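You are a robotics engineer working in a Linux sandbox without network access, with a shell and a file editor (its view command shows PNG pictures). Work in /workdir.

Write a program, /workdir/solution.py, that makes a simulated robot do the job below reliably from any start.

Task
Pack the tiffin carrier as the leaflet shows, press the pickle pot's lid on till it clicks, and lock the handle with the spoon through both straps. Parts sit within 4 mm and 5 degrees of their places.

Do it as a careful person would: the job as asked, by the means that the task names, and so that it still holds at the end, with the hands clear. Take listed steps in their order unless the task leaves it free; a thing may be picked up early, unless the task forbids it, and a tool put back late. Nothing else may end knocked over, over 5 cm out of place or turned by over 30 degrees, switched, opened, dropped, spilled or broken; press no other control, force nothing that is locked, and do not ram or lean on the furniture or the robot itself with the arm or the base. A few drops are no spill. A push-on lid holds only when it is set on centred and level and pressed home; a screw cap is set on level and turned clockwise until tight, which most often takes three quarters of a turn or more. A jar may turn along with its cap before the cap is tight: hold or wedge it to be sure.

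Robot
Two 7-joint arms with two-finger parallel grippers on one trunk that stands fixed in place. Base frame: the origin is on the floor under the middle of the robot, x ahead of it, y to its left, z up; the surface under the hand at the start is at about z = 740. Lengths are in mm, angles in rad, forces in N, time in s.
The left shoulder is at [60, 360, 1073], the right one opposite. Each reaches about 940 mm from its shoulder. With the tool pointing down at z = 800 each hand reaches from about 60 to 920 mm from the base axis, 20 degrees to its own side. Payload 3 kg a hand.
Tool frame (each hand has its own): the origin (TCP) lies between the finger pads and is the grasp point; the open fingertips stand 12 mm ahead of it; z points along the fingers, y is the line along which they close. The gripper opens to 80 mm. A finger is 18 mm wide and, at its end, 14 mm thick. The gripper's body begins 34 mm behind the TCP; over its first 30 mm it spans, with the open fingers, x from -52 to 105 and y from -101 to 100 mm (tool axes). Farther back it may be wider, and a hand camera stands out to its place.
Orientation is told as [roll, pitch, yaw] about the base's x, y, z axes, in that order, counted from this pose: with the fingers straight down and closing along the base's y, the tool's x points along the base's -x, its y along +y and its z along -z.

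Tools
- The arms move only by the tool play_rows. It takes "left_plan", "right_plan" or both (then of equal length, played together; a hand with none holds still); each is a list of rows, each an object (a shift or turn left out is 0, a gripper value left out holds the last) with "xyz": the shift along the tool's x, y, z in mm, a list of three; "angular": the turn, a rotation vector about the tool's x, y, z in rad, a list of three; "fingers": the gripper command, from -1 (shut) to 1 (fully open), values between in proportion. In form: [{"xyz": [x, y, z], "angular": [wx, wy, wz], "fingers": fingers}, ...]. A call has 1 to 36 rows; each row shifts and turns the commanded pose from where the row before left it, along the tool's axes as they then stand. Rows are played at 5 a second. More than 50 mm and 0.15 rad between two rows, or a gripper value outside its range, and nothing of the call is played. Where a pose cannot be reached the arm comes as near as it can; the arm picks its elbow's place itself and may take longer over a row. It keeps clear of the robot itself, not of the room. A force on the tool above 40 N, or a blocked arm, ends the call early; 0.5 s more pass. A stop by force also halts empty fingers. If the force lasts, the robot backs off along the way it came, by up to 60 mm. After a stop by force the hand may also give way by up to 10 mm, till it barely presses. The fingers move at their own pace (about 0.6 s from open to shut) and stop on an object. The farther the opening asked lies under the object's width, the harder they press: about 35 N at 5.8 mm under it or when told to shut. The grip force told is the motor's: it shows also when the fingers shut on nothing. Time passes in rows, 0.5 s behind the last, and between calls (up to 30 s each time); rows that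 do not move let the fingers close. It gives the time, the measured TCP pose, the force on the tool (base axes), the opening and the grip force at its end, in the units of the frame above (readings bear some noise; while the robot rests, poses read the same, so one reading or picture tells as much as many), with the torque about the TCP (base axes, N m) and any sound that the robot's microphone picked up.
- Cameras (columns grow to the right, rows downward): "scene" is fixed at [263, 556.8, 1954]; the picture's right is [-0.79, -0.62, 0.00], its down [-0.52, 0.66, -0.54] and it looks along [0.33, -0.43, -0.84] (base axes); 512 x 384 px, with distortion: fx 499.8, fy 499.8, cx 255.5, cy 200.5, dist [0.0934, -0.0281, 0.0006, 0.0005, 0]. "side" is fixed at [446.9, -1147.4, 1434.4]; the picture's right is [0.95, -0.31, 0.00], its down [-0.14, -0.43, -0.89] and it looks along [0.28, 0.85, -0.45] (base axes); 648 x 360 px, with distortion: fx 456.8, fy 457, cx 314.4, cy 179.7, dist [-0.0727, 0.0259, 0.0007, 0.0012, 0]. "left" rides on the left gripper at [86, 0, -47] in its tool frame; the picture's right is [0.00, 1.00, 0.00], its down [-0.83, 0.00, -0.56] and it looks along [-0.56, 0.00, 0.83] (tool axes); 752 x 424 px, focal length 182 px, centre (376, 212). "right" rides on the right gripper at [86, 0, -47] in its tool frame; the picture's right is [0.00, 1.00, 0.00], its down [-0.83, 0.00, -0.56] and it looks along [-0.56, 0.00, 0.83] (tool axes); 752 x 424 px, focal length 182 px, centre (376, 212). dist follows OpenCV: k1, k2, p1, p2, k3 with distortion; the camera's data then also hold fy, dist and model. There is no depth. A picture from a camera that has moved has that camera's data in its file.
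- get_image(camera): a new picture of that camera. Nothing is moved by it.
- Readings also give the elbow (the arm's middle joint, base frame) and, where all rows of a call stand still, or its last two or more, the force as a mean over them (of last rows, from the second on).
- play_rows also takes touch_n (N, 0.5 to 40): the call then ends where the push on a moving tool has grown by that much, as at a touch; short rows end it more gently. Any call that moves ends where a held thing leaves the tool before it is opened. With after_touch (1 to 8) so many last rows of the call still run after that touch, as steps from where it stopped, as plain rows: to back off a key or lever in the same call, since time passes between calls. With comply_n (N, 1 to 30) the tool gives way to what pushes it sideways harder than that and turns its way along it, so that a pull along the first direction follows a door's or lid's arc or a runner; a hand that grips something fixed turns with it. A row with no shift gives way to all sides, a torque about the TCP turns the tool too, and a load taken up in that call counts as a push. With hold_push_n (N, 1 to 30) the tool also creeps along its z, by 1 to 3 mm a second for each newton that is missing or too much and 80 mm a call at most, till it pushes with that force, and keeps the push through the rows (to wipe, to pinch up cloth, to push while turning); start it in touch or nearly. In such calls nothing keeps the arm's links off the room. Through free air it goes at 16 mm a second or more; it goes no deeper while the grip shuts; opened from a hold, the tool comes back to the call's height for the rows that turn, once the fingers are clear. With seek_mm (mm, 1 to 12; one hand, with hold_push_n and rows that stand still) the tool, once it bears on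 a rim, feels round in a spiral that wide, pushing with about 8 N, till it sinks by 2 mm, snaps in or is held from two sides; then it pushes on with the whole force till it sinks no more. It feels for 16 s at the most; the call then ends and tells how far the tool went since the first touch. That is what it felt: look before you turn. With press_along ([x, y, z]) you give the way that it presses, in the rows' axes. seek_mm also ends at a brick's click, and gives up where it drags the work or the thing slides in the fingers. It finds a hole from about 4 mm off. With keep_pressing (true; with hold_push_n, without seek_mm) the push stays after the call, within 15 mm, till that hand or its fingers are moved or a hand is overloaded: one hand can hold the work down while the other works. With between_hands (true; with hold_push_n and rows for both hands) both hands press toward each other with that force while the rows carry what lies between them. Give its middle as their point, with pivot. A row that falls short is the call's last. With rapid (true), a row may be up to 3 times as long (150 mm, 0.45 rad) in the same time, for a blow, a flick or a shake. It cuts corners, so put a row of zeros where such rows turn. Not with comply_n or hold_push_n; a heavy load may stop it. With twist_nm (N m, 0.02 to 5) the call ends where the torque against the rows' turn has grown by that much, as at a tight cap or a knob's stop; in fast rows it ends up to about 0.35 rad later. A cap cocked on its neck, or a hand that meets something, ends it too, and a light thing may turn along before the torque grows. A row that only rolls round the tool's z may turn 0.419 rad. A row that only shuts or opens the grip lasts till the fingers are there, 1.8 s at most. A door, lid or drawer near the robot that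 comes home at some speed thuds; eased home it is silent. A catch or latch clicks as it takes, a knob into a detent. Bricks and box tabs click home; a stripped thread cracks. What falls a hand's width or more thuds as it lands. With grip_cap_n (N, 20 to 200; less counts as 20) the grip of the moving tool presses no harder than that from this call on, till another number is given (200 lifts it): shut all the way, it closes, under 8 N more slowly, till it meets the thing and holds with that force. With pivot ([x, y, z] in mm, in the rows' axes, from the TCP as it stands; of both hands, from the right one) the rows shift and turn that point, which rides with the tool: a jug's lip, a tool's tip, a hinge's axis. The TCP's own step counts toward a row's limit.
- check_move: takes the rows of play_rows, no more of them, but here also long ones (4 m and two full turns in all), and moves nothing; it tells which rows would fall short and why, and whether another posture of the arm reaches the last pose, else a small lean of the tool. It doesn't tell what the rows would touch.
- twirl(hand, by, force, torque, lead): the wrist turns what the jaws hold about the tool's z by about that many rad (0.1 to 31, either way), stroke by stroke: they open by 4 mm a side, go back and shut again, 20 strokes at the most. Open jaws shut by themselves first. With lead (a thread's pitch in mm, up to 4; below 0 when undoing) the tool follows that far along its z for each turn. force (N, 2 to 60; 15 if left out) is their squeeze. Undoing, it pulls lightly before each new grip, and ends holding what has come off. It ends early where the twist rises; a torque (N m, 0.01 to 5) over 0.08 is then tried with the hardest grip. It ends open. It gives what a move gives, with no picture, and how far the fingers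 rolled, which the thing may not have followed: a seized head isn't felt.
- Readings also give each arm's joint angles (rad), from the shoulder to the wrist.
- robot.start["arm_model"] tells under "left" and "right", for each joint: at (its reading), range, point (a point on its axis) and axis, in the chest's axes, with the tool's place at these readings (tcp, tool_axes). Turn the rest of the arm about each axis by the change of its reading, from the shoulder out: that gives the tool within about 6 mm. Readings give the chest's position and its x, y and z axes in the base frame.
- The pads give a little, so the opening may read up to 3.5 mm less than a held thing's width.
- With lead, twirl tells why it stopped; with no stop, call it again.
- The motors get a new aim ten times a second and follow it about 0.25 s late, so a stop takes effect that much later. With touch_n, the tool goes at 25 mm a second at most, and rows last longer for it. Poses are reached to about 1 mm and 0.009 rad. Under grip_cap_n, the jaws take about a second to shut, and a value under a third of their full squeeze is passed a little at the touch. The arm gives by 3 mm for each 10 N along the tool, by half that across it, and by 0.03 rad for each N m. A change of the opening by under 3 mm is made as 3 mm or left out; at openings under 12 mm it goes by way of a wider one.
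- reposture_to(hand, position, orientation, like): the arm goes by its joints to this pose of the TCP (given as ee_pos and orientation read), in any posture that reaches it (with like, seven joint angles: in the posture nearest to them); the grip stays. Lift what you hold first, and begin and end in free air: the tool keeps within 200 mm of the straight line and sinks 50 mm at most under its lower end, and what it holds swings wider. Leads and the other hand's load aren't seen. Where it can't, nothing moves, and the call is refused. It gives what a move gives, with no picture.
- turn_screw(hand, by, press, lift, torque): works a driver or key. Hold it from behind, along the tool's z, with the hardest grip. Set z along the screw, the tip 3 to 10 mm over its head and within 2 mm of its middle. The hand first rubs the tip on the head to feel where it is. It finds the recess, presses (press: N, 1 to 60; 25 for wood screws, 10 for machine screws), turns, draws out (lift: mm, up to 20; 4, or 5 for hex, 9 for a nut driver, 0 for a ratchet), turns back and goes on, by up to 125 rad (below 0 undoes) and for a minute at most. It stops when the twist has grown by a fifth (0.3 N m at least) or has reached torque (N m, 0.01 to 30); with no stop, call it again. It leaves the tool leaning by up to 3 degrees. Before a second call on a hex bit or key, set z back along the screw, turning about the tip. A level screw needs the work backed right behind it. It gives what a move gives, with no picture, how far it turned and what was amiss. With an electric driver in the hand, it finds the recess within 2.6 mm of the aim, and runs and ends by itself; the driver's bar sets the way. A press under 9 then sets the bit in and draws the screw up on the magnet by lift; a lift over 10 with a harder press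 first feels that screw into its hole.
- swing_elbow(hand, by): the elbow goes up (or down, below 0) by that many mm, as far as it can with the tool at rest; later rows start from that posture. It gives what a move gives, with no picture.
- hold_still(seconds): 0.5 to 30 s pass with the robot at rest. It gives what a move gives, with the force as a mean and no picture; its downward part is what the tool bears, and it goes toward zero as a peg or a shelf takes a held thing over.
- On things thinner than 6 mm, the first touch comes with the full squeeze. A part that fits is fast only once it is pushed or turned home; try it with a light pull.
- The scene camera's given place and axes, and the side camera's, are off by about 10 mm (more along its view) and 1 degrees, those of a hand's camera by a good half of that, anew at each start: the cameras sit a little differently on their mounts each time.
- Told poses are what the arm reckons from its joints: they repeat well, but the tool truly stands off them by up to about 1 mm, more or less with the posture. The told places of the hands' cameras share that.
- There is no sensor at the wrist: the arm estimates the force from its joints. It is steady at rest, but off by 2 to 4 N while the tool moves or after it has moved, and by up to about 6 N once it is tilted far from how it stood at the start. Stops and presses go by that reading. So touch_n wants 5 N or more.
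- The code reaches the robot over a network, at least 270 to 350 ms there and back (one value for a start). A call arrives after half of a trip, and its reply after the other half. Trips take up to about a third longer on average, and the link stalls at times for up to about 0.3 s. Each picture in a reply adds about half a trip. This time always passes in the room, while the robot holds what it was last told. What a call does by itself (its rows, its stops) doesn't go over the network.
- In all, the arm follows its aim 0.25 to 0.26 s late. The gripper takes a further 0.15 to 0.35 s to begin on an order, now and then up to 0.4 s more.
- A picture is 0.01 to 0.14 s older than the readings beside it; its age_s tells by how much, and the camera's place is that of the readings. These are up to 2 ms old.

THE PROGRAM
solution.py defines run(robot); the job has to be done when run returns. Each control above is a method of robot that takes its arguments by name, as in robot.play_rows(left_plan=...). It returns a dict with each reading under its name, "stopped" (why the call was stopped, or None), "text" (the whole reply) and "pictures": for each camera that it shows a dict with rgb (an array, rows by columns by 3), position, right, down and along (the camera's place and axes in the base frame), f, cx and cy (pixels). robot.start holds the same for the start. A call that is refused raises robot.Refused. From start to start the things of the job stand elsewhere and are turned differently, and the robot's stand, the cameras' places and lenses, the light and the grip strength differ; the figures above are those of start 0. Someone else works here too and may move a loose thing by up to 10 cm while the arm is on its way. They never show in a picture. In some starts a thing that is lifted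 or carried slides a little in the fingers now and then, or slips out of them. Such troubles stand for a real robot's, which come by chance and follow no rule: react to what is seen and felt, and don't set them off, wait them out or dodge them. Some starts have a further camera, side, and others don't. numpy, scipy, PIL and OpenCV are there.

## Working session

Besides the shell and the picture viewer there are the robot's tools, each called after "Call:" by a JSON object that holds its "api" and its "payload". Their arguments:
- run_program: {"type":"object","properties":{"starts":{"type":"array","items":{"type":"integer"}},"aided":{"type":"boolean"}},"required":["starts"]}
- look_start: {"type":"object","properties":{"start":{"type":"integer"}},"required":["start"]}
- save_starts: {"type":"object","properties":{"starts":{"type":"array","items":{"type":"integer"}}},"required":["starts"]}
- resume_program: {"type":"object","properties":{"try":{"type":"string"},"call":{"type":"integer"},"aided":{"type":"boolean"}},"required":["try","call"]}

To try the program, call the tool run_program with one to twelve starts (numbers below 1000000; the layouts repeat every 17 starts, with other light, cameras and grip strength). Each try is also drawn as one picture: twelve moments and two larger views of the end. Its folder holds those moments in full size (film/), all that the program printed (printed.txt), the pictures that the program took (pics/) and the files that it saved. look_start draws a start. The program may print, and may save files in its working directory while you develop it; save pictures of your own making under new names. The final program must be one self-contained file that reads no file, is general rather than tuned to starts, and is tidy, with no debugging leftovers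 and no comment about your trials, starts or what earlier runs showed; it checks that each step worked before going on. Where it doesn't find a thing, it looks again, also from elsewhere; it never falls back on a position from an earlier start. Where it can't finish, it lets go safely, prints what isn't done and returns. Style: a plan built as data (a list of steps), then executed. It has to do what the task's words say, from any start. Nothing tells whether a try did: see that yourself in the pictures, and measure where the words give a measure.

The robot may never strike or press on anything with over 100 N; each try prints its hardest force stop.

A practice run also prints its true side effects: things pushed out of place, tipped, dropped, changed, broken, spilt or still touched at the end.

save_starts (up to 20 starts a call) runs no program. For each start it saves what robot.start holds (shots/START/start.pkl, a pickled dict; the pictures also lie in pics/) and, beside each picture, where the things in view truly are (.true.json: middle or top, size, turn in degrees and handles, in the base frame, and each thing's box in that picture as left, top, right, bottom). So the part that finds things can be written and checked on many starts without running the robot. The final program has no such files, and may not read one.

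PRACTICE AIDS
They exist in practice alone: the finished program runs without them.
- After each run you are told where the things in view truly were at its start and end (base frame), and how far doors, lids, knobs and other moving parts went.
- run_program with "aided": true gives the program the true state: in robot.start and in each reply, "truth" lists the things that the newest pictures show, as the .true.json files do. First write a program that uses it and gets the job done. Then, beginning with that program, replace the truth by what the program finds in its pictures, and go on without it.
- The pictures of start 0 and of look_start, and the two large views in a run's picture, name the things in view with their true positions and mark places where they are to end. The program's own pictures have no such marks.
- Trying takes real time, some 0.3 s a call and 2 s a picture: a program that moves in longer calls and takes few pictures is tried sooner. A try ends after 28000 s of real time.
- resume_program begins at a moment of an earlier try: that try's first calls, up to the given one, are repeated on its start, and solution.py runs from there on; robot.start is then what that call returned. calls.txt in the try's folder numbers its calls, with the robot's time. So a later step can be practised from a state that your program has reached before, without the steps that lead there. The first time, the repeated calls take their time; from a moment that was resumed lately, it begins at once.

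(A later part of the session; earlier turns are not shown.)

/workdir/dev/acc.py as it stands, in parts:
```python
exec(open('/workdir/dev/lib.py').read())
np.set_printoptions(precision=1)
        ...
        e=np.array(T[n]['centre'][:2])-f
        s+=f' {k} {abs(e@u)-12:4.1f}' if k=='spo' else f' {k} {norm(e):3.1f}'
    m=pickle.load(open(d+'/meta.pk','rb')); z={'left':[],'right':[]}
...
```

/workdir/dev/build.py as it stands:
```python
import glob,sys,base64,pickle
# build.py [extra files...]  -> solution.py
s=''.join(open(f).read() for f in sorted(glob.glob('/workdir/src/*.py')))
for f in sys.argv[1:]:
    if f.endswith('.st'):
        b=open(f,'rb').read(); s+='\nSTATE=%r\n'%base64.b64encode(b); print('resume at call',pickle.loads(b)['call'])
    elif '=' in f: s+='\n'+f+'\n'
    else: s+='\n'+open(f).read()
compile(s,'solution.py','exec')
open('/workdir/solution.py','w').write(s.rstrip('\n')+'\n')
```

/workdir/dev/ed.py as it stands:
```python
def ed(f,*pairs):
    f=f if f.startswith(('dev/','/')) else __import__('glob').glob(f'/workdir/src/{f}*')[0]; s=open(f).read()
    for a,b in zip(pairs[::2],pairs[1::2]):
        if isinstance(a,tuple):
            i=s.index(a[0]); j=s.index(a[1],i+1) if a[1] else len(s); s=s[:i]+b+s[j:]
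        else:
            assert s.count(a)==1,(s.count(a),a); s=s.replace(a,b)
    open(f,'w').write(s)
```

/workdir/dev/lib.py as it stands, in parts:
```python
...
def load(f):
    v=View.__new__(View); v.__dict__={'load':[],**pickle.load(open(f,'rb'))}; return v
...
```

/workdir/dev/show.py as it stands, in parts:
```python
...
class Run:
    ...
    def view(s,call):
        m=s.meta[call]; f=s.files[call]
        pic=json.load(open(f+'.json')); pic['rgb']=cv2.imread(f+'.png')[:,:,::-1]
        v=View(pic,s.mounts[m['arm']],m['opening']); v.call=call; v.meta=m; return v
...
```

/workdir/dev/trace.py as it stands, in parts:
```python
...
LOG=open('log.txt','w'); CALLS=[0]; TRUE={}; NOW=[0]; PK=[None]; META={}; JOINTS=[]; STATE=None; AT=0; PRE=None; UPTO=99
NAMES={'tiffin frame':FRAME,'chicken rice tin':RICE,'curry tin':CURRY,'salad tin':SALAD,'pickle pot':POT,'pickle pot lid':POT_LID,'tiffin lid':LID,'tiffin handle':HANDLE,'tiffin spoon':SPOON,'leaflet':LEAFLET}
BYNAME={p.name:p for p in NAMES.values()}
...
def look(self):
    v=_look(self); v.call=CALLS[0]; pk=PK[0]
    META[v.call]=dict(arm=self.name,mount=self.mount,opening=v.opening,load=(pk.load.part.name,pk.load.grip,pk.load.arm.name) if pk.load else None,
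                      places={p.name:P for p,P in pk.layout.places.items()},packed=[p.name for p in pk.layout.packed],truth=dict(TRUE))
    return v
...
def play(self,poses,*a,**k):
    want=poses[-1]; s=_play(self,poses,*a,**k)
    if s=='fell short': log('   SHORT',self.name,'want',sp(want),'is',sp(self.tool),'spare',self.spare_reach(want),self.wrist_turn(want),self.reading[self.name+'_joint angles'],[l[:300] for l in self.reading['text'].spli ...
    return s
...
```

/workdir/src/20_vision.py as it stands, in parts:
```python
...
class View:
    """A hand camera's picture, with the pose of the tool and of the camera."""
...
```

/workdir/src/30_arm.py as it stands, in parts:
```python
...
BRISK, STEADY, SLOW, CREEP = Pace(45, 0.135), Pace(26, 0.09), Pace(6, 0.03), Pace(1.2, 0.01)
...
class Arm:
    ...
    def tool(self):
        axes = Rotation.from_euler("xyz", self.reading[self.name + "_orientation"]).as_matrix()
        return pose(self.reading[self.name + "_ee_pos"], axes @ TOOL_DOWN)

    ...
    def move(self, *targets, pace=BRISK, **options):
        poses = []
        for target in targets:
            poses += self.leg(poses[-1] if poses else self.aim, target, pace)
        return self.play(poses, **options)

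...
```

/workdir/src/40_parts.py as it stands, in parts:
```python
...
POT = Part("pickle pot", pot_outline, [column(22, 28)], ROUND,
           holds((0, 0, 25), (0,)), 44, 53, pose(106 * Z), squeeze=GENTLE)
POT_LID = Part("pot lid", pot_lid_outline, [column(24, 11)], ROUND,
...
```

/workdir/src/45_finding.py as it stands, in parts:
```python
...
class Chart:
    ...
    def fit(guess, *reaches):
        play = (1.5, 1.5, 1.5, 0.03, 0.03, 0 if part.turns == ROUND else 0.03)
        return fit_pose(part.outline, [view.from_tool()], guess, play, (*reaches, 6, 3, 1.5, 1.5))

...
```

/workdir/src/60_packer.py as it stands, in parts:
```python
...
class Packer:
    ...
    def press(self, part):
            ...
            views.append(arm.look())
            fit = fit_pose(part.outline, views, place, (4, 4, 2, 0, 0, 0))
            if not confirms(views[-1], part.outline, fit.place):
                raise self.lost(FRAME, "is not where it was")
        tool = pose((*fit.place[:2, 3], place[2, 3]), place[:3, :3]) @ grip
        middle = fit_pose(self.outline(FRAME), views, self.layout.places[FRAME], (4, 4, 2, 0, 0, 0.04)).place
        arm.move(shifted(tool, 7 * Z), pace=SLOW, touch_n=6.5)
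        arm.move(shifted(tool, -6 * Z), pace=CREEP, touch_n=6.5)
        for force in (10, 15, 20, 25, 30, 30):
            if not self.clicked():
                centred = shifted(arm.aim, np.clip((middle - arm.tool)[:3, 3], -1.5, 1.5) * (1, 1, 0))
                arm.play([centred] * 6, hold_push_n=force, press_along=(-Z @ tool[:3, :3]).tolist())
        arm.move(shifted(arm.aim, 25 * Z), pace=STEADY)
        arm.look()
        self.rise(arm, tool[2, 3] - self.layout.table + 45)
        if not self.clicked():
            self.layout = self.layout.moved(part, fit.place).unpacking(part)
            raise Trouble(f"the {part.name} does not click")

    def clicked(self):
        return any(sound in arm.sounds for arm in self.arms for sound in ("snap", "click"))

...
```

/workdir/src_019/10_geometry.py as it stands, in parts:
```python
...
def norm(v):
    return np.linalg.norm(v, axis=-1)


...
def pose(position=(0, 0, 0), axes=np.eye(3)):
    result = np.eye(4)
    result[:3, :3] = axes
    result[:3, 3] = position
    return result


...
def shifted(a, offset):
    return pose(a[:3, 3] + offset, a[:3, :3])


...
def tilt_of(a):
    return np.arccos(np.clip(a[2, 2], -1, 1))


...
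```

```bash
cd /workdir && cat > /tmp/a2.py <<'EOF'
exec(open('/workdir/dev/lib.py').read())
for d in sys.argv[1:]:
    try: S={n:pickle.load(open(d+f'/state_{n}.st','rb'))['TRUE'] for n in(5,6,7,8,9,10,12)}
    except Exception: continue
    def off(n,a,b='tiffin frame'): 
        T=S[n]; e=np.subtract(T[a]['centre'],T[b]['centre'])[:2]; return f'{norm(e):3.1f}'
    print(d.split('/')[1].ljust(12),'salad',*[off(n,'salad tin') for n in(5,6,8,9,10,12)],' pot',*[off(n,'pickle pot') for n in(6,7,8,9,10,12)],' pot-salad',*[off(n,'pickle pot','salad tin') for n in(6,7,8,12)])
EOF
python3 /tmp/a2.py runs/033_* runs/037_*; grep -h "press outline" runs/037_*/log.txt | cut -c1-150;  for d in runs/037_*; do python3 -c "
import pickle,sys; print(pickle.load(open('$d/state_7.st','rb'))['TRUE']['tiffin frame']['centre'][:2],end=' ')"; done
```

```text
033_start31  salad 3.6 3.6 3.6 3.6 3.6 3.6  pot 3.2 3.2 5.0 5.0 5.0 5.0  pot-salad 1.0 1.0 1.4 1.4
033_start36  salad 2.2 1.0 1.0 1.0 1.0 1.0  pot 2.2 1.4 1.0 1.0 1.0 1.0  pot-salad 1.4 1.0 1.4 1.4
033_start37  salad 1.0 1.0 1.0 1.0 1.0 1.0  pot 0.0 0.0 1.0 1.0 1.0 1.0  pot-salad 1.0 1.0 0.0 0.0
033_start47  salad 1.0 1.4 1.0 1.0 1.0 1.0  pot 2.0 2.2 1.4 1.4 1.4 1.4  pot-salad 1.4 2.2 1.0 1.0
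033_start50  salad 1.0 1.0 1.0 1.0 1.0 2.2  pot 1.4 1.4 1.4 1.4 1.4 1.4  pot-salad 1.0 1.0 1.0 1.0
033_start52  salad 0.0 0.0 1.0 1.0 1.0 1.0  pot 1.0 2.2 2.2 2.2 2.2 2.2  pot-salad 1.0 2.2 1.4 1.4
033_start54  salad 1.4 1.4 2.2 1.4 2.2 2.2  pot 1.4 1.4 1.4 1.4 2.2 2.2  pot-salad 0.0 0.0 1.0 0.0
033_start55  salad 0.0 1.0 1.4 1.0 1.0 1.0  pot 1.4 1.4 0.0 0.0 0.0 0.0  pot-salad 1.0 1.0 1.4 1.0
033_start56  salad 1.0 1.0 1.0 1.0 1.0 1.0  pot 0.0 1.4 2.0 2.0 2.0 3.0  pot-salad 1.0 1.0 1.0 2.0
033_start57  salad 0.0 1.0 1.0 1.0 1.0 1.0  pot 2.2 0.0 1.0 1.0 1.0 1.0  pot-salad 1.4 1.0 1.4 1.4
033_start58  salad 1.0 1.0 1.0 1.0 1.0 1.0  pot 0.0 0.0 1.4 1.4 1.0 1.0  pot-salad 1.0 1.0 1.0 1.4
033_start62  salad 0.0 0.0 0.0 0.0 0.0 0.0  pot 1.0 1.4 2.2 2.2 2.2 2.2  pot-salad 1.0 1.4 2.2 2.2
037_start63  salad 0.0 0.0 1.0 1.0 1.0 1.0  pot 1.4 0.0 2.2 2.2 2.2 2.2  pot-salad 1.4 0.0 1.4 1.4
037_start64  salad 1.0 2.2 2.2 2.2 2.2 2.2  pot 2.2 2.2 2.0 2.0 2.0 2.0  pot-salad 2.0 2.0 1.0 1.0
037_start65  salad 0.0 0.0 0.0 0.0 0.0 0.0  pot 1.0 1.0 2.0 2.0 2.0 2.0  pot-salad 1.0 1.0 2.0 2.0
037_start66  salad 1.0 1.0 1.0 1.0 1.0 1.0  pot 3.0 1.0 1.4 1.4 1.4 1.4  pot-salad 2.0 0.0 1.0 1.0
037_start67  salad 0.0 0.0 1.0 1.0 1.0 1.0  pot 1.0 0.0 1.4 1.4 2.2 2.2  pot-salad 1.0 0.0 1.0 2.0
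037_start68  salad 1.0 1.0 1.0 1.0 1.0 0.0  pot 1.4 0.0 3.0 3.0 3.0 2.0  pot-salad 1.0 1.0 2.0 2.0
037_start69  salad 1.0 1.0 1.0 1.0 1.0 1.0  pot 0.0 1.0 1.0 1.0 1.0 1.0  pot-salad 1.0 0.0 1.4 1.4
037_start70  salad 1.0 2.2 1.4 1.4 1.4 1.4  pot 2.0 3.0 1.0 1.0 0.0 0.0  pot-salad 1.0 1.4 1.0 1.4
037_start71  salad 1.4 1.4 1.4 1.4 1.4 1.4  pot 0.0 0.0 1.0 1.0 1.0 1.0  pot-salad 1.4 1.4 1.0 1.0
037_start72  salad 1.0 2.2 2.2 2.2 2.2 2.2  pot 2.2 2.2 3.0 3.0 3.0 3.0  pot-salad 1.4 1.4 1.4 1.4
037_start73  salad 1.4 4.1 4.0 3.0 3.0 3.0  pot 2.2 3.6 4.0 3.0 3.0 3.6  pot-salad 2.0 1.4 0.0 2.0
037_start74  salad 0.0 0.0 1.0 1.0 1.0 1.0  pot 1.0 1.0 1.0 1.0 1.0 1.0  pot-salad 1.0 1.0 0.0 0.0
[249 438s]    press outline d [ 0.2 -0.1 -0.9] [0.  0.  0.9] 0.87/481 [701.9 100.1 739.1] y69.2 t0.0 TRUE [701, 99, 873] z867 y-32 t0
[275 465s]    press outline d [-0.3 -0.9  0.2] [ 0.   0.  -0.5] 0.80/417 [775.8  -5.4 740.2] y-110.5 t0.0 TRUE [776, -7, 873] z867 y121 t0
[297 513s]    press outline d [ 0.3  0.3 -0.2] [0.  0.  0.1] 0.70/396 [726.   68.7 739.8] y-110.5 t0.0 TRUE [727, 68, 873] z867 y126 t0
[248 424s]    press outline d [-0.7 -0.  -0.1] [ 0.   0.  -0.1] 0.66/384 [733.1 195.2 739.9] y68.4 t0.0 TRUE [733, 194, 873] z867 y-81 t0
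[249 435s]    press outline d [-0.3 -0.5 -0. ] [ 0.   0.  -0.2] 0.81/472 [681.9  55.6 740. ] y69.1 t0.0 TRUE [680, 57, 873] z867 y81 t0
[247 401s]    press outline d [ 0.3 -0.5 -0.7] [0. 0. 0.] 0.80/468 [734.7  41.1 739.3] y-111.6 t0.0 TRUE [736, 41, 873] z867 y-104 t0
[249 417s]    press outline d [ 0.2  0.5 -0.2] [0. 0. 0.] 0.76/441 [726.   85.  739.8] y-110.7 t0.0 TRUE [725, 83, 873] z867 y-124 t0
[291 519s]    press outline d [ 0.1 -1.3  0.3] [ 0.   0.  -1.3] 0.56/307 [754.  -85.4 740.3] y90.1 t0.0 TRUE [754, -89, 873] z867 y-149 t0
[321 533s]    press outline d [-0.1 -0.3  0.2] [0.  0.  0.4] 0.85/473 [718.4 226.2 740.2] y69.5 t0.0 TRUE [719, 226, 873] z867 y-38 t0
[250 426s]    press outline d [ 0.1 -2.4 -1.1] [0.  0.  1.7] 0.59/324 [677.9 124.6 738.9] y70.8 t0.0 TRUE [677, 128, 873] z867 y-73 t0
[264 436s]    press outline d [-1.7 -2.3 -0.3] [0.  0.  1.8] 0.37/200 [738.5 -92.  739.7] y91.3 t0.0 TRUE [738, -94, 873] z867 y-16 t0
[266 475s]    press outline d [-0.  0. -0.] [0.  0.  0.1] 0.70/429 [716.3 -17.9 740. ] y-109.3 t0.0 TRUE [717, -17, 873] z867 y-65 t0
[701.0, 99.0] [777.0, -6.0] [727.0, 69.0] [734.0, 194.0] [681.0, 57.0] [736.0, 41.0] [725.0, 84.0] [754.0, -86.0] [718.0, 226.0] [676.0, 125.0] [735.0, -92.0] [716.0, -17.0] 
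```

```bash
cd /workdir && cat dev/acc2.py; python3 dev/acc2.py runs/037_*; cat > /tmp/a3.py <<'EOF'
exec(open('/workdir/dev/show.py').read())
for d in sorted(glob.glob('runs/037_*')):
    r=Run(d.split('/')[1]); c0=pickle.load(open(d+'/state_5.st','rb'))['call']; c1=pickle.load(open(d+'/state_6.st','rb'))['call']
    cs=[c for c in sorted(r.meta) if c0<c<=c1][-4:]
    v=r.view(cs[1]); T=r.meta[cs[0]]['truth']
    print(d[5:],[r.meta[c]['opening'] for c in cs],v.meta['arm'],'lean',np.degrees(np.pi-tilt_of(v.tool)).round(),'z',v.tool[2,3].round(1))
EOF
python3 /tmp/a3.py
```

```text
exec(open('/workdir/dev/lib.py').read())
np.set_printoptions(precision=1,sign=' ')
for d in sys.argv[1:]:
    try: S={k:pickle.load(open(d+f'/state_{k}.st','rb')) for k in(5,6,7,8,12)}
    except Exception: continue
    m=pickle.load(open(d+'/meta.pk','rb'))
    c=lambda k,n: np.array(S[k]['TRUE'][n]['centre'][:2])
    J=[j for j in m['JOINTS'] if S[7]['call']<j[0]<S[8]['call']]
    j=min(J,key=lambda j:j[3][2]); R=Rotation.from_euler('xyz',j[4]).as_matrix()@TOOL_DOWN
    ux=unit(R[:2,0]); B=np.array([ux,[-ux[1],ux[0]]]); lean=-np.degrees(np.arcsin(R[2,0]))
    low=[np.array(x[3]) for x in J if x[3][2]<j[3][2]+4 and x[1]==j[1]]
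    P,Sa='pickle pot','salad tin'
    print(d.split('/')[1].ljust(12),j[1][0],f'lean{lean:4.0f}','set',B@(c(6,P)-c(6,Sa)),'lid',B@(c(7,P)-c(6,P)),'press',B@(c(8,P)-c(7,P)),'sal',B@(c(8,Sa)-c(7,Sa)),'tool',B@(low[-1]-low[0])[:2],len(low))
037_start63  l lean   1 set [ 1.3  0.6] lid [-1.3 -0.6] press [ 1.6 -1.6] sal [ 0.9 -0.3] tool [ 1.8 -1.9] 5
037_start64  l lean -12 set [-1.  -1.7] lid [ 0.  0.] press [ 0.5  0.9] sal [ 0.  0.] tool [ 0.   1.3] 3
037_start65  l lean   0 set [ 0.3  0.9] lid [-1.3 -0.6] press [ 1.6  1.6] sal [ 0.  0.] tool [ 1.3  0.7] 3
037_start66  l lean   1 set [ 1.8 -1. ] lid [-1.8  1. ] press [-0.5 -0.9] sal [ 0.  0.] tool [-0.2 -0.4] 5
037_start67  l lean   1 set [ 0.9 -0.3] lid [-0.9  0.3] press [-1.3 -0.6] sal [-0.9  0.3] tool [-1.5 -1.7] 5
037_start68  l lean   0 set [ 0.9 -0.3] lid [-1.3 -0.6] press [ 0.9  2.8] sal [ 0.  0.] tool [ 0.6  1.5] 4
037_start69  l lean   1 set [ 0.9 -0.3] lid [-0.9  0.3] press [ 0.6 -1.3] sal [ 0.  0.] tool [ 0.3 -0.7] 6
037_start70  r lean   1 set [ 0.6 -0.8] lid [ 0.8  0.6] press [-1.6 -1.3] sal [-0.8 -0.6] tool [-1.8 -1.2] 4
037_start71  l lean   0 set [ 1.4  0.4] lid [ 0.  0.] press [-0.9  0.5] sal [ 0.  0.] tool [-0.1 -0.2] 3
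037_start72  l lean  -0 set [ 1.3  0.6] lid [ 0.  0.] press [-2.5 -1.2] sal [ 0.  0.] tool [-3.1 -1.1] 3
037_start73  r lean   0 set [ 1.3 -1.5] lid [ 0.1  1.4] press [-2.2 -0.5] sal [-0.8 -0.6] tool [-1.7 -0.4] 4
037_start74  l lean   0 set [-0.4 -0.9] lid [ 0.  0.] press [-0.6  1.3] sal [-0.9  0.4] tool [-0.3  1.3] 5
037_start63 [40.6, 52.6, 52.6, 52.6] left lean 1.0 z 884.7
037_start64 [41.2, 53.1, 53.1, 53.1] right lean 12.0 z 886.6
037_start65 [41.1, 53.1, 53.1, 53.1] left lean 1.0 z 886.1
037_start66 [41.3, 53.2, 53.2, 53.2] left lean 1.0 z 884.3
037_start67 [41.0, 53.0, 53.0, 53.0] left lean 1.0 z 885.7
037_start68 [41.3, 53.3, 53.3, 53.3] left lean 0.0 z 884.2
037_start69 [41.5, 52.6, 52.6, 52.6] left lean 0.0 z 885.3
037_start70 [40.9, 52.8, 52.8, 52.8] right lean 1.0 z 885.4
037_start71 [40.8, 52.8, 52.8, 52.8] left lean 1.0 z 885.8
037_start72 [40.9, 52.9, 52.9, 52.9] left lean 12.0 z 886.1
037_start73 [41.2, 53.0, 53.0, 53.0] right lean 1.0 z 884.8
037_start74 [41.1, 53.1, 53.1, 53.1] left lean 1.0 z 885.8
```

```bash
cd /workdir && cat > /tmp/a3.py <<'EOF'
exec(open('/workdir/dev/show.py').read())
np.set_printoptions(precision=1,sign=' ',floatmode='fixed')
D=[]
for d in sorted(glob.glob('runs/037_*')):
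    r=Run(d.split('/')[1]); J=pickle.load(open(d+'/meta.pk','rb'))['JOINTS']
    for c,n,j,p,o in J[20:120]:
        if c+1 in r.meta and r.meta[c+1]['arm']==n:
            pic=json.load(open(r.files[c+1]+'.json')); pic['rgb']=np.zeros((4,4,3),np.uint8); D.append(View(pic).tool[:3,3]-p)
    c0=pickle.load(open(d+'/state_7.st','rb'))['call']; c1=pickle.load(open(d+'/state_8.st','rb'))['call']
    F=[f for f in r.fits if f[1]=='press']; lid,mid=F[-2][4][:3,3],F[-1][4][:3,3]
    L=[np.array(x[3]) for x in J if F[-1][0]<x[0]<c1 and x[1]==r.meta[F[-1][0]]['arm']][:-2]
    print(d[9:],'mid-lid',(mid-lid)[:2],'tool-lid',*[(p-lid)[:2] for p in L])
print(np.std(D,0))
EOF
python3 /tmp/a3.py
```

```text
start63 mid-lid [ 0.1  1.0] tool-lid [-1.0 -1.4] [-0.7 -1.8] [ 0.2 -0.9] [ 0.3  0.0] [ 0.8  0.5] [ 0.5  0.5]
start64 mid-lid [-0.4  2.0] tool-lid [ 0.2  0.8] [ 0.4  0.2] [ 0.2  1.1] [-0.2  1.3]
start65 mid-lid [-0.2  1.3] tool-lid [ 0.9  0.4] [ 1.8 -0.0] [ 1.0  0.9] [ 0.7  1.0]
start66 mid-lid [-0.1  0.1] tool-lid [ 0.2 -0.9] [ 0.7 -1.1] [ 0.9 -0.7] [ 0.6 -0.2] [ 0.4 -0.0] [ 0.7 -0.7]
start67 mid-lid [ 0.7 -0.1] tool-lid [-1.2  0.7] [-1.0  0.6] [ 1.4  0.1] [ 1.7 -0.3] [ 1.1 -0.5] [ 1.1 -0.3]
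start68 mid-lid [-1.2  0.4] tool-lid [ 1.4  1.0] [ 1.8  0.5] [ 1.0  0.3] [ 0.6  0.4] [ 0.2  0.6]
start69 mid-lid [-0.8  1.0] tool-lid [-1.3  0.2] [-1.0  0.3] [-0.5  0.4] [-0.3 -0.0] [-0.0  0.4] [-0.1  0.4] [-0.4  0.8]
start70 mid-lid [ 0.2  2.4] tool-lid [ 0.1 -1.0] [ 0.7 -0.7] [ 0.8  0.1] [ 0.9  1.3] [ 0.9  1.5]
start71 mid-lid [-0.5  0.2] tool-lid [-1.2 -0.6] [-0.4 -0.8] [-0.3 -0.5] [-0.4 -0.6]
start72 mid-lid [ 0.2 -2.7] tool-lid [-0.6  0.5] [-0.6  0.1] [ 0.3 -1.3] [ 1.4 -2.5]
start73 mid-lid [-0.9  1.8] tool-lid [-1.4  0.2] [-0.8  0.5] [-0.5  1.1] [ 0.0  1.9] [ 0.0  2.1]
start74 mid-lid [-1.5  1.1] tool-lid [-0.2  1.8] [ 0.1  1.8] [-1.1  0.8] [-0.8  0.8] [-0.9  0.6] [-1.0  1.1]
[ 0.7  0.8  0.7]
```

```bash
cd /workdir && cat > /tmp/e.py <<'EOF'
exec(open('dev/ed.py').read())
ed('40', '44, 53, pose(106 * Z)', '44, 49, pose(106 * Z)')
ed('60', ('        for force in (10, 15, 20, 25, 30, 30):', '        arm.move(shifted(arm.aim, 25 * Z), pace=STEADY)'), '''        goal = shifted(arm.look().tool, (middle - fit.place)[:3, 3])
        for force in (10, 15, 20, 25, 30, 30):
            if not self.clicked():
                centred = shifted(arm.aim, np.clip((goal - arm.aim)[:3, 3], -1.5, 1.5) * (1, 1, 0))
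                arm.play([centred] * 6, hold_push_n=force, press_along=(-Z @ tool[:3, :3]).tolist())
                arm.look()
''')
EOF
python3 /tmp/e.py; sed -n '/def press/,/def clicked/p' src/60_packer.py; python3 dev/build.py dev/trace.py runs/037_start73/state_5.st UPTO=8
```

```text
    def press(self, part):
        """Press with both fingertips, harder and harder, till the lid clicks.  They also keep the pot centred."""
        self.pack(part)
        if self.clicked():
            return
        options = []
        for arm, hold in itertools.product(self.arms, part.holds):
            grip = pose((0, 0, part.solids[0].top + FINGERTIP), hold.grip[:3, :3])
            place, cost = self.layout.stance(arm, part, grip, self.layout.seat(part))
            options.append((cost + 3 * hold.cost + gap(arm.aim, place @ grip)[0] / 100, arm, grip, place))
        _, arm, grip, place = min(options, key=lambda option: option[0])
        self.park(self.other(arm))
        views = []
        for height in (70, 25):
            self.go(arm, shifted(place @ grip, height * Z))
            arm.set_opening(14)
            views.append(arm.look())
            fit = fit_pose(part.outline, views, place, (4, 4, 2, 0, 0, 0))
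            if not confirms(views[-1], part.outline, fit.place):
                raise self.lost(FRAME, "is not where it was")
        tool = pose((*fit.place[:2, 3], place[2, 3]), place[:3, :3]) @ grip
        middle = fit_pose(self.outline(FRAME), views, self.layout.places[FRAME], (4, 4, 2, 0, 0, 0.04)).place
        arm.move(shifted(tool, 7 * Z), pace=SLOW, touch_n=6.5)
        arm.move(shifted(tool, -6 * Z), pace=CREEP, touch_n=6.5)
        goal = shifted(arm.look().tool, (middle - fit.place)[:3, 3])
        for force in (10, 15, 20, 25, 30, 30):
            if not self.clicked():
                centred = shifted(arm.aim, np.clip((goal - arm.aim)[:3, 3], -1.5, 1.5) * (1, 1, 0))
                arm.play([centred] * 6, hold_push_n=force, press_along=(-Z @ tool[:3, :3]).tolist())
                arm.look()
        arm.move(shifted(arm.aim, 25 * Z), pace=STEADY)
        arm.look()
        self.rise(arm, tool[2, 3] - self.layout.table + 45)
        if not self.clicked():
            self.layout = self.layout.moved(part, fit.place).unpacking(part)
            raise Trouble(f"the {part.name} does not click")

    def clicked(self):
resume at call 167
```

Call:
{"api": "resume_program", "payload": {"try": "037_start73", "call": 167, "aided": true}}

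```text
start 73: the program ran to its end; ended at 458 s after 112 calls; force stops 0; side effects: none; picture: runs/038_start73/film.png
truly, at the start (base frame, mm): tiffin frame middle [775.0, -163.0, 837.0], turned -8.0 degrees; chicken rice tin middle [652.0, 23.0, 766.0], turned -63.0 degrees; curry tin middle [843.0, -380.0, 766.0], turned 13.0 degrees; salad tin middle [825.0, 30.0, 766.0], turned 60.0 degrees; pickle pot middle [604.0, 157.0, 754.0], turned -136.0 degrees; tiffin lid middle [670.0, -384.0, 754.0], turned -12.0 degrees; tiffin handle middle [648.0, -578.0, 765.0], turned 160.0 degrees; tiffin spoon middle [655.0, -192.0, 759.0], turned -87.0 degrees; pickle pot lid middle [685.0, 263.0, 746.0], turned 37.0 degrees; spoon rest middle [655.0, -192.0, 749.0], turned -87.0 degrees
truly, at the end (base frame, mm): tiffin frame middle [735.0, -92.0, 837.0], turned -91.0 degrees; chicken rice tin middle [735.0, -92.0, 770.0], turned -14.0 degrees; curry tin middle [736.0, -91.0, 816.0], turned 71.0 degrees; salad tin middle [736.0, -91.0, 862.0], turned 51.0 degrees; pickle pot middle [736.0, -92.0, 860.0], turned -127.0 degrees; tiffin lid middle [670.0, -384.0, 754.0], turned -12.0 degrees; tiffin handle middle [648.0, -578.0, 765.0], turned 160.0 degrees; tiffin spoon middle [655.0, -192.0, 759.0], turned -87.0 degrees; pickle pot lid middle [736.0, -92.0, 872.0], turned -18.0 degrees; spoon rest middle [655.0, -192.0, 749.0], turned -87.0 degrees; leaflet middle [1052.0, -57.0, 873.0], turned -83.0 degrees
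Trying to lay the pot's lid on the pot: the pot lid is not where it was.
done
```

```bash
cd /workdir && grep -v "held\|take \|gauge" runs/038_start73/log.txt | cut -c1-170
```

```text
[167 0s] ===== 5 set the pickle pot in the salad tin
[167 0s] TAKE pickle pot right lean -0.0 cost 2.5 to [736.2 -90.2 846. ] y49.5 t0.0
[196 338s]    STOP stopped in row 14 (right hand): the force on the tool changed by as mu [419.7, 449.2, 1078.9] [736.4, -91.7, 870.6]
[200 342s]    locate pot d [-0.9 -0.1  0.5] [ 0.  -0.1  0. ] 0.88/71 [736.4 -92.7 846.5] y49.5 t0.1 TRUE [736, -92, 860] z846 y-127 t0
[204 346s]    locate pot d [-0.5 -0.2  0.3] [ 0.2 -0.   0. ] 0.91/226 [736.7 -92.4 846.3] y49.5 t0.2 TRUE [736, -92, 860] z846 y-127 t0
[205 348s] ===== 6 lay the pot's lid on the pot
[205 348s] TAKE pot lid left lean 12.0 cost 10.2 to [736.2 -90.2 867.5] y-60.5 t0.0
[210 358s]    MOVED pickle pot lid [685.0, 263.0, 746.0] [619.0, 246.0, 746.0] yaw 37.0 33.0 tilt 0
[211 358s]    MOVED pickle pot lid [619.0, 246.0, 746.0] [613.0, 244.0, 746.0] yaw 33.0 32.0 tilt 0
[211 358s]      confirms 0.00/0
[211 358s] TROUBLE the pot lid is not where it was
[220 372s]  detect pot lid [613.3 245.5 740.2] y0.0 t0.0 0.87/179 TRUE [613, 244, 746] z740 y32 t0
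[220 372s]  detect pot lid None TRUE [613, 244, 746] z740 y32 t0
[220 372s] TAKE pot lid left lean 12.0 cost 10.2 to [736.2 -90.2 867.5] y-60.5 t0.0
[246 410s]    STOP stopped in row 15 (left hand): the force on the tool changed by as muc [736.5, -92.6, 881.2] [418.4, -449.6, 1078.2]
[250 415s]    locate pot_lid d [ 0.3 -0.7 -0.7] [-0.  -0.6 -0. ] 0.86/37 [735.7 -92.2 866.8] y-60.5 t0.6 TRUE [735, -93, 873] z867 y-18 t0
[254 419s]    locate pot_lid d [-0.6 -0.6 -0.2] [-0.   0.1 -0. ] 0.87/115 [735.4 -91.4 867.3] y-60.5 t0.1 TRUE [735, -93, 873] z867 y-18 t0
[255 420s] ===== 7 press the pot's lid on till it clicks
[260 433s]    press pot_lid d [-1.6 -1.9 -0.6] [0. 0. 0.] 0.90/61 [736.6 -92.7 866.9] y49.5 t0.0 TRUE [735, -93, 873] z867 y-18 t0
[264 438s]    press pot_lid d [-1.4 -2.  -0.8] [0. 0. 0.] 0.92/123 [736.8 -92.6 866.7] y49.5 t0.0 TRUE [735, -93, 873] z867 y-18 t0
[264 438s]    press outline d [-2.  -0.7  0.9] [ 0.   0.  -0.1] 0.70/396 [736.8 -92.3 740.9] y89.4 t0.0 TRUE [735, -93, 873] z867 y-18 t0
[266 442s]    STOP stopped in row 9 (right hand): the force on the tool changed by as muc [419.3, 449.5, 1079.0] [736.9, -92.2, 891.0]
[274 453s]    HEARD snap
[276 454s]    SHORT right want [738.5 -91.5 914.9] y-130.7 t179.1 is [734.7 -91.4 898. ] y-130.6 t179.8 spare 78.64135587882583 (np.float64(-0.48361219475358097), np.floa
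[279 458s] DONE
```

```bash
cd /workdir && cat src/25_calibration.py src/45_finding.py; python3 dev/build.py; awk 'length>120' solution.py; python3 - <<'EOF'
import ast,collections,re
s=open('/workdir/solution.py').read(); t=ast.parse(s)
words=collections.Counter(re.findall(r'[A-Za-z_]\w*',re.sub(r'""".*?"""|#.*','',s,flags=re.S if 0 else 0)))
for n in ast.walk(t):
    names=[]
    if isinstance(n,(ast.FunctionDef,ast.ClassDef)): names=[n.name]
    elif isinstance(n,ast.Name) and isinstance(n.ctx,ast.Store): names=[n.id]
    elif isinstance(n,ast.alias): names=[n.asname or n.name]
    for k in names:
        if words[k]<2: print('unused',k,n.lineno)
for f in ast.walk(t):
    if isinstance(f,ast.FunctionDef):
        loads={n.id for n in ast.walk(f) if isinstance(n,ast.Name) and isinstance(n.ctx,ast.Load)}
        for n in ast.walk(f):
            if isinstance(n,ast.Name) and isinstance(n.ctx,ast.Store) and n.id not in loads and n.id!='_': print('local unused',f.name,n.id,n.lineno)
        for a in f.args.args:
            if a.arg not in loads and a.arg!='self': print('arg unused',f.name,a.arg)
EOF
```

```text
# ---------------------------------------------------------------- hand cameras

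def finger_edges(opening):
    """Edges of the fingers' bright side faces, in the tool's frame."""
    white = dict(contrast=1, layer="grey", spacing=1.0)
    result = []
    for side in (-1, 1):
        def at(x, y, z):
            return x, side * (opening / 2 + y), z
        result += [line(at(9, 9.42, -3), at(9, 9.42, 8.5), -side * Y, **white),
                   line(at(9, 14.51, -3), at(9, 14.51, 8.5), side * Y, **white),
                   line(at(9, 10.8, 10.43), at(9, 13, 10.43), Z, weight=2, **white),
                   line(at(10.5, 15.64, -7), at(10.5, 24.27, -20), side * Y, **white),
                   line(at(10.5, 25.5, -23), at(10.5, 25.5, -28), side * Y, **white),
                   line(at(10.5, 15, -30.14), at(10.5, 25, -30.14), -Z, **white)]
    return result


def features(view):
    grey = cv2.createCLAHE(2.0, (6, 4)).apply(cv2.cvtColor(view.rgb, cv2.COLOR_RGB2GRAY))
    free = 255 - 255 * cv2.dilate(view.cover(), np.ones((45, 45), np.uint8))
    sift = cv2.SIFT_create(2500, contrastThreshold=0.02, enable_precise_upscale=True)
    marks, looks = sift.detectAndCompute(grey, free)
    if looks is None:
        return np.zeros((0, 2)), np.zeros(0), np.zeros((0, 128), np.float32)
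    return (np.array([mark.pt for mark in marks]), np.array([mark.size for mark in marks]),
            np.sqrt(looks / looks.sum(1, keepdims=True)))


def matched_rays(views):
    """Pairs of rays to one spot of the room: view numbers, both rays and a weight."""
    found = [features(view) for view in views]
    pairs = []
    for i, j in itertools.combinations(range(len(views)), 2):
        (uv_i, size_i, look_i), (uv_j, size_j, look_j) = found[i], found[j]
        if norm(views[i].eye - views[j].eye) < 40 or min(len(uv_i), len(uv_j)) < 2:
            continue
        alike = look_i @ look_j.T
        rows, partner = np.arange(len(uv_i)), alike.argmax(1)
        mutual = alike.argmax(0)[partner] == rows
        second, first = np.sort(np.partition(alike, -2, axis=1)[:, -2:], axis=1).T
        ray_i, ray_j = views[i].rays(uv_i), views[j].rays(uv_j[partner])
        off_plane = np.sum(np.cross(unit(views[j].eye - views[i].eye), unit(ray_i) @ views[i].camera[:3, :3].T)
                           * (unit(ray_j) @ views[j].camera[:3, :3].T), 1)
        good = mutual & (1 - first < 0.64 * (1 - second)) & (np.abs(off_plane) < 0.06)
        weight = 1 / np.maximum(1, np.maximum(size_i, size_j[partner]) / 3)
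        pairs.append(np.column_stack([rows * 0 + i, rows * 0 + j, ray_i, ray_j, weight])[good])
    return np.vstack(pairs) if pairs else np.zeros((0, 9))


def ray_misses(views, pairs, mount):
    """By how many pixels matched rays miss each other with the camera on this mount."""
    cameras = np.array([view.tool @ mount for view in views])
    one, other = cameras[pairs[:, 0].astype(int)], cameras[pairs[:, 1].astype(int)]
    a = np.einsum("nij,nj->ni", one[:, :3, :3], pairs[:, 2:5])
    b = np.einsum("nij,nj->ni", other[:, :3, :3], pairs[:, 5:8])
    base = other[:, :3, 3] - one[:, :3, 3]
    slope_a = np.einsum("nji,nj->ni", one[:, :3, :2], np.cross(b, base))
    slope_b = np.einsum("nji,nj->ni", other[:, :3, :2], np.cross(base, a))
    miss = np.sum(np.cross(base, a) * b, 1) / np.hypot(norm(slope_a), norm(slope_b))
    return miss * views[0].focal * pairs[:, 8]


def calibrate_mount(views):
    """Where the camera really sits on the hand, from views of the room and of the own fingers.

    Returns None if the views disagree.
    """
    pairs = matched_rays(views)
    if len(pairs) < 60:
        return None
    scale = np.array([1, 1, 1, 0.01, 0.01, 0.01])

    def mount(x):
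        return nudged(NOMINAL_MOUNT, x * scale)

    def finger_misses(x, points, pixels, normals):
        local = carry(inverse(mount(x)), points)
        uv = local[:, :2] / local[:, 2:] * views[0].focal + views[0].centre
        return np.sum((uv - pixels) * normals, 1)

    def with_fingers(x):
        """The mount refined on the fingers' edges, and the share of these edges that then lie in place."""
        for reach in (5, 3, 1.5):
            hits = []
            for view in views:
                view.camera = view.tool @ mount(x)
                for edges in finger_edges(view.opening):
                    seen, uv, normal, trust = find_edges(view, edges.at(view.tool), reach, faint=12)
                    hits.append((edges.points[seen], uv, normal, 0.4 * edges.weight * trust))
            *marks, weights = (np.concatenate(column) for column in zip(*hits))
            x = least_squares(lambda x: np.r_[ray_misses(views, pairs, mount(x)), weights * finger_misses(x, *marks)],
                              x, loss="cauchy", f_scale=0.15 * reach).x
        return x, np.mean([np.mean((weights > 0) & (np.abs(finger_misses(x, *marks)) < 0.6))
                           for *marks, weights in hits if len(weights)])

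    x = np.zeros(6)
    for slack in (3, 1, 0.3):
        x = least_squares(lambda x: ray_misses(views, pairs, mount(x)), x, loss="cauchy", f_scale=slack).x
    along_fingers = np.r_[NOMINAL_MOUNT[2, :3], 0, 0, 0]     # the room tells little about that shift
    x, share = max((with_fingers(x + shift * along_fingers) for shift in range(-6, 7, 2)), key=lambda fit: fit[1])
    for view in views:
        view.camera = view.tool @ mount(x)
    agreed = share > 0.25 and np.mean(np.abs(ray_misses(views, pairs, mount(x))) < 1) > 0.4
    return mount(x) if agreed and norm(x[:3]) < 35 else None


# ---------------------------------------------------------------- finding things

CELL = 2.5


class Chart:
    """The edges in a set of views, drawn from above as they would lie at a given height."""

    def __init__(self, views, low, high):
        self.views = views
        xs, ys = (np.arange(a, b, CELL) for a, b in zip(low, high))
        self.grid = box_corners(xs, ys, (0,)).reshape(len(xs), len(ys), 3)
        self.free = [1 - view.cover().astype(np.float32) for view in views]
        self.slopes = {}

    def slope(self, layer, height):
        """The mean direction, along x and y, in which a layer grows brighter."""
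        if (layer, height) not in self.slopes:
            total, weights = np.zeros((2,) + self.grid.shape[:2], np.float32), 0.05
            for view, free in zip(self.views, self.free):
                points = self.grid + height * Z
                uv = view.project(points)
                weight = (view.inside(uv) & (sample(free, uv) > 0.9)).astype(np.float32)
                weight = cv2.erode(weight, np.ones((5, 5))) * (300 / (norm(points - view.eye) + 100)) ** 2
                flat = cv2.GaussianBlur(sample(view.layer(layer), uv), (0, 0), 0.7)
                slope = np.array(np.gradient(flat))
                total += weight * slope / (np.hypot(*slope) + 6)
                weights = weights + weight
            self.slopes[layer, height] = (total / weights).astype(np.float32)
        return self.slopes[layer, height]

    def likeness(self, outline, place):
        """For each cell, how well the edges agree with an outline at this height and turn."""
        kernels, total = {}, 0.0
        for edges in outline:
            edges = edges.at(place)
            cells = (edges.points[:, :2] / CELL).round().astype(int)
            for cell, height, outward in zip(cells, edges.points[:, 2], edges.outward):
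                kernels.setdefault((edges.layer, 4 * round(height / 4)), []).append(
                    (*cell, *(-edges.contrast * edges.weight * outward[:2])))
            total += edges.weight * len(cells)
        score = np.zeros(self.grid.shape[:2], np.float32)
        for key, taps in kernels.items():
            taps = np.array(taps)
            size = int(np.abs(taps[:, :2]).max())
            for axis, slope in enumerate(self.slope(*key)):
                kernel = np.zeros((2 * size + 1,) * 2, np.float32)
                np.add.at(kernel, tuple(taps[:, :2].astype(int).T + size), taps[:, 2 + axis])
                score += cv2.filter2D(slope, -1, kernel, borderType=cv2.BORDER_CONSTANT)
        return score / total

    def candidates(self, outline, yaws, height, count=5):
        """The likeliest upright poses of a thing whose origin lies at this height."""
        eyes = 150 * heading(np.pi / 4 + np.pi / 2 * np.arange(4)) + 500 * Z
        marks = [edges for eye in eyes for edges in merged(outline(eye)) if edges.contrast]
        scores = np.array([self.likeness(marks, upright(height * Z, yaw)) for yaw in yaws])
        best, found = scores.max(0), []
        for _ in range(count):
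            cell = np.unravel_index(best.argmax(), best.shape)
            found.append(upright(self.grid[cell] + height * Z, yaws[scores[(slice(None), *cell)].argmax()]))
            best[norm(self.grid - self.grid[cell]) < 20] = -1
        return found


def nearest_views(views, point, count=5):
    seeing = [view for view in views if view.sees(point)]
    return sorted(seeing, key=lambda view: norm(view.eye - point))[:count]


def ring_colours(views, place, *rings):
    """The colours along circles of given radius and height, where all of them are in sight."""
    around = heading(np.linspace(0, 2 * np.pi, 36))
    points = carry(place, [radius * around + height * Z for radius, height in rings])
    return np.hstack([sample(view.rgb, view.project(points))[:, view.sees(points).all(0)] for view in views]) + 1.0


def tin_by_colour(views, place):
    """Which tin stands at a place.  The table round it is taken as grey."""
    food, table = ring_colours(views, place, (38, 32), (80, 0))
    balanced = food.sum(0) / np.median(table / table.sum(1, keepdims=True), 0)
    hue = np.degrees(np.angle(balanced @ np.exp(2j * np.pi / 3 * np.arange(3))))
    return min(TINS, key=lambda tin: abs(wrap(tin.hue - hue, 360)))


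def pot_lid_by_shade(views, place):
    """Which way up the pot's lid lies.  Its inside is darker than its rim."""
    inside, rim = ring_colours(views, place, (17.5, 11), (22.2, 11)).sum(2)
    return forms(POT_LID)[int(np.median(inside / rim) < 0.85)]


def identify(part, views, place):
    """Of the parts that have this one's outline, the one that the views show."""
    if part in TINS:
        return tin_by_colour(views, place)
    return pot_lid_by_shade(views, place) if part in forms(POT_LID) else part


def table_play(part):
    """How far a first guess of a part that stands on the table may be off."""
    return 6, 6, 2, 0, 0, 0 if part.turns == ROUND else 0.08


def detect(part, outline, chart, height):
    """The best fit of a part in a chart's views, or None.  The leaflet faces the robot; the rest lies any way."""
    spread = np.pi / 4 if part is LEAFLET else np.pi / part.turns
    yaws = [0.0] if part.turns == ROUND else np.arange(-spread, spread, rad(3))
    guesses = chart.candidates(outline, yaws, height)
    if part is FRAME:   # the chart hardly shows its thin straps
        guesses = [guess for place in guesses for guess in turned_copies(place, 40)[:20]]
    best = None
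    for guess in guesses:
        views = nearest_views(chart.views, guess[:3, 3])
        if views:
            fit = fit_pose(outline, views, guess, table_play(part), (3, 2, 1.5))
            if (fit.share > (best.share if best else 0.5) and fit.count > 30 and abs(fit.place[2, 3] - height) < 8
                    and identify(part, views, fit.place) is part):
                best = fit
    return best


def confirms(view, outline, place):
    """Whether a view shows this outline at this pose."""
    return fit_pose(outline, [view], place, (1, 1, 1, 0, 0, 0), (2, 1.5)).share > 0.45


def held_pose(part, view, before):
    """The fit of a held part in the tool's frame.  It may have slid along the pads or turned between them."""
    def fit(guess, *reaches):
        play = (1.5, 1.5, 1.5, 0.03, 0.03, 0 if part.turns == ROUND else 0.03)
        return fit_pose(part.outline, [view.from_tool()], guess, play, (*reaches, 6, 3, 1.5, 1.5))

    still = fit(before)
    if still.share > 0.8:
        return still
    slides = [fit(pose(shift, rotation(rad(turn) * Y)) @ before, 20, 12)
              for turn in (-24, -16, -8, 0, 8, 16, 24) for shift in (0 * Z, 6 * Z, 6 * X, -6 * X)]
    best = max(slides, key=lambda slide: slide.count)
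    return best if best.count > 1.2 * still.count + 5 and best.share > still.share + 0.1 else still


def displacement(part, one, other):
    """By how much a part's farthest point lies apart in two poses."""
    points = np.vstack(part.body())
    return norm(carry(one, points) - carry(other, points)).max()


unused run 2153
arg unused tin_outline eye
arg unused bowl_outline eye
arg unused leaflet_outline eye
```

```bash
cd /workdir && python3 dev/build.py && cp solution.py dev/clean_039.py && wc solution.py && grep -n "open(\|pickle\.\|truth" solution.py
```

```text
 2160 11830 98959 solution.py
```

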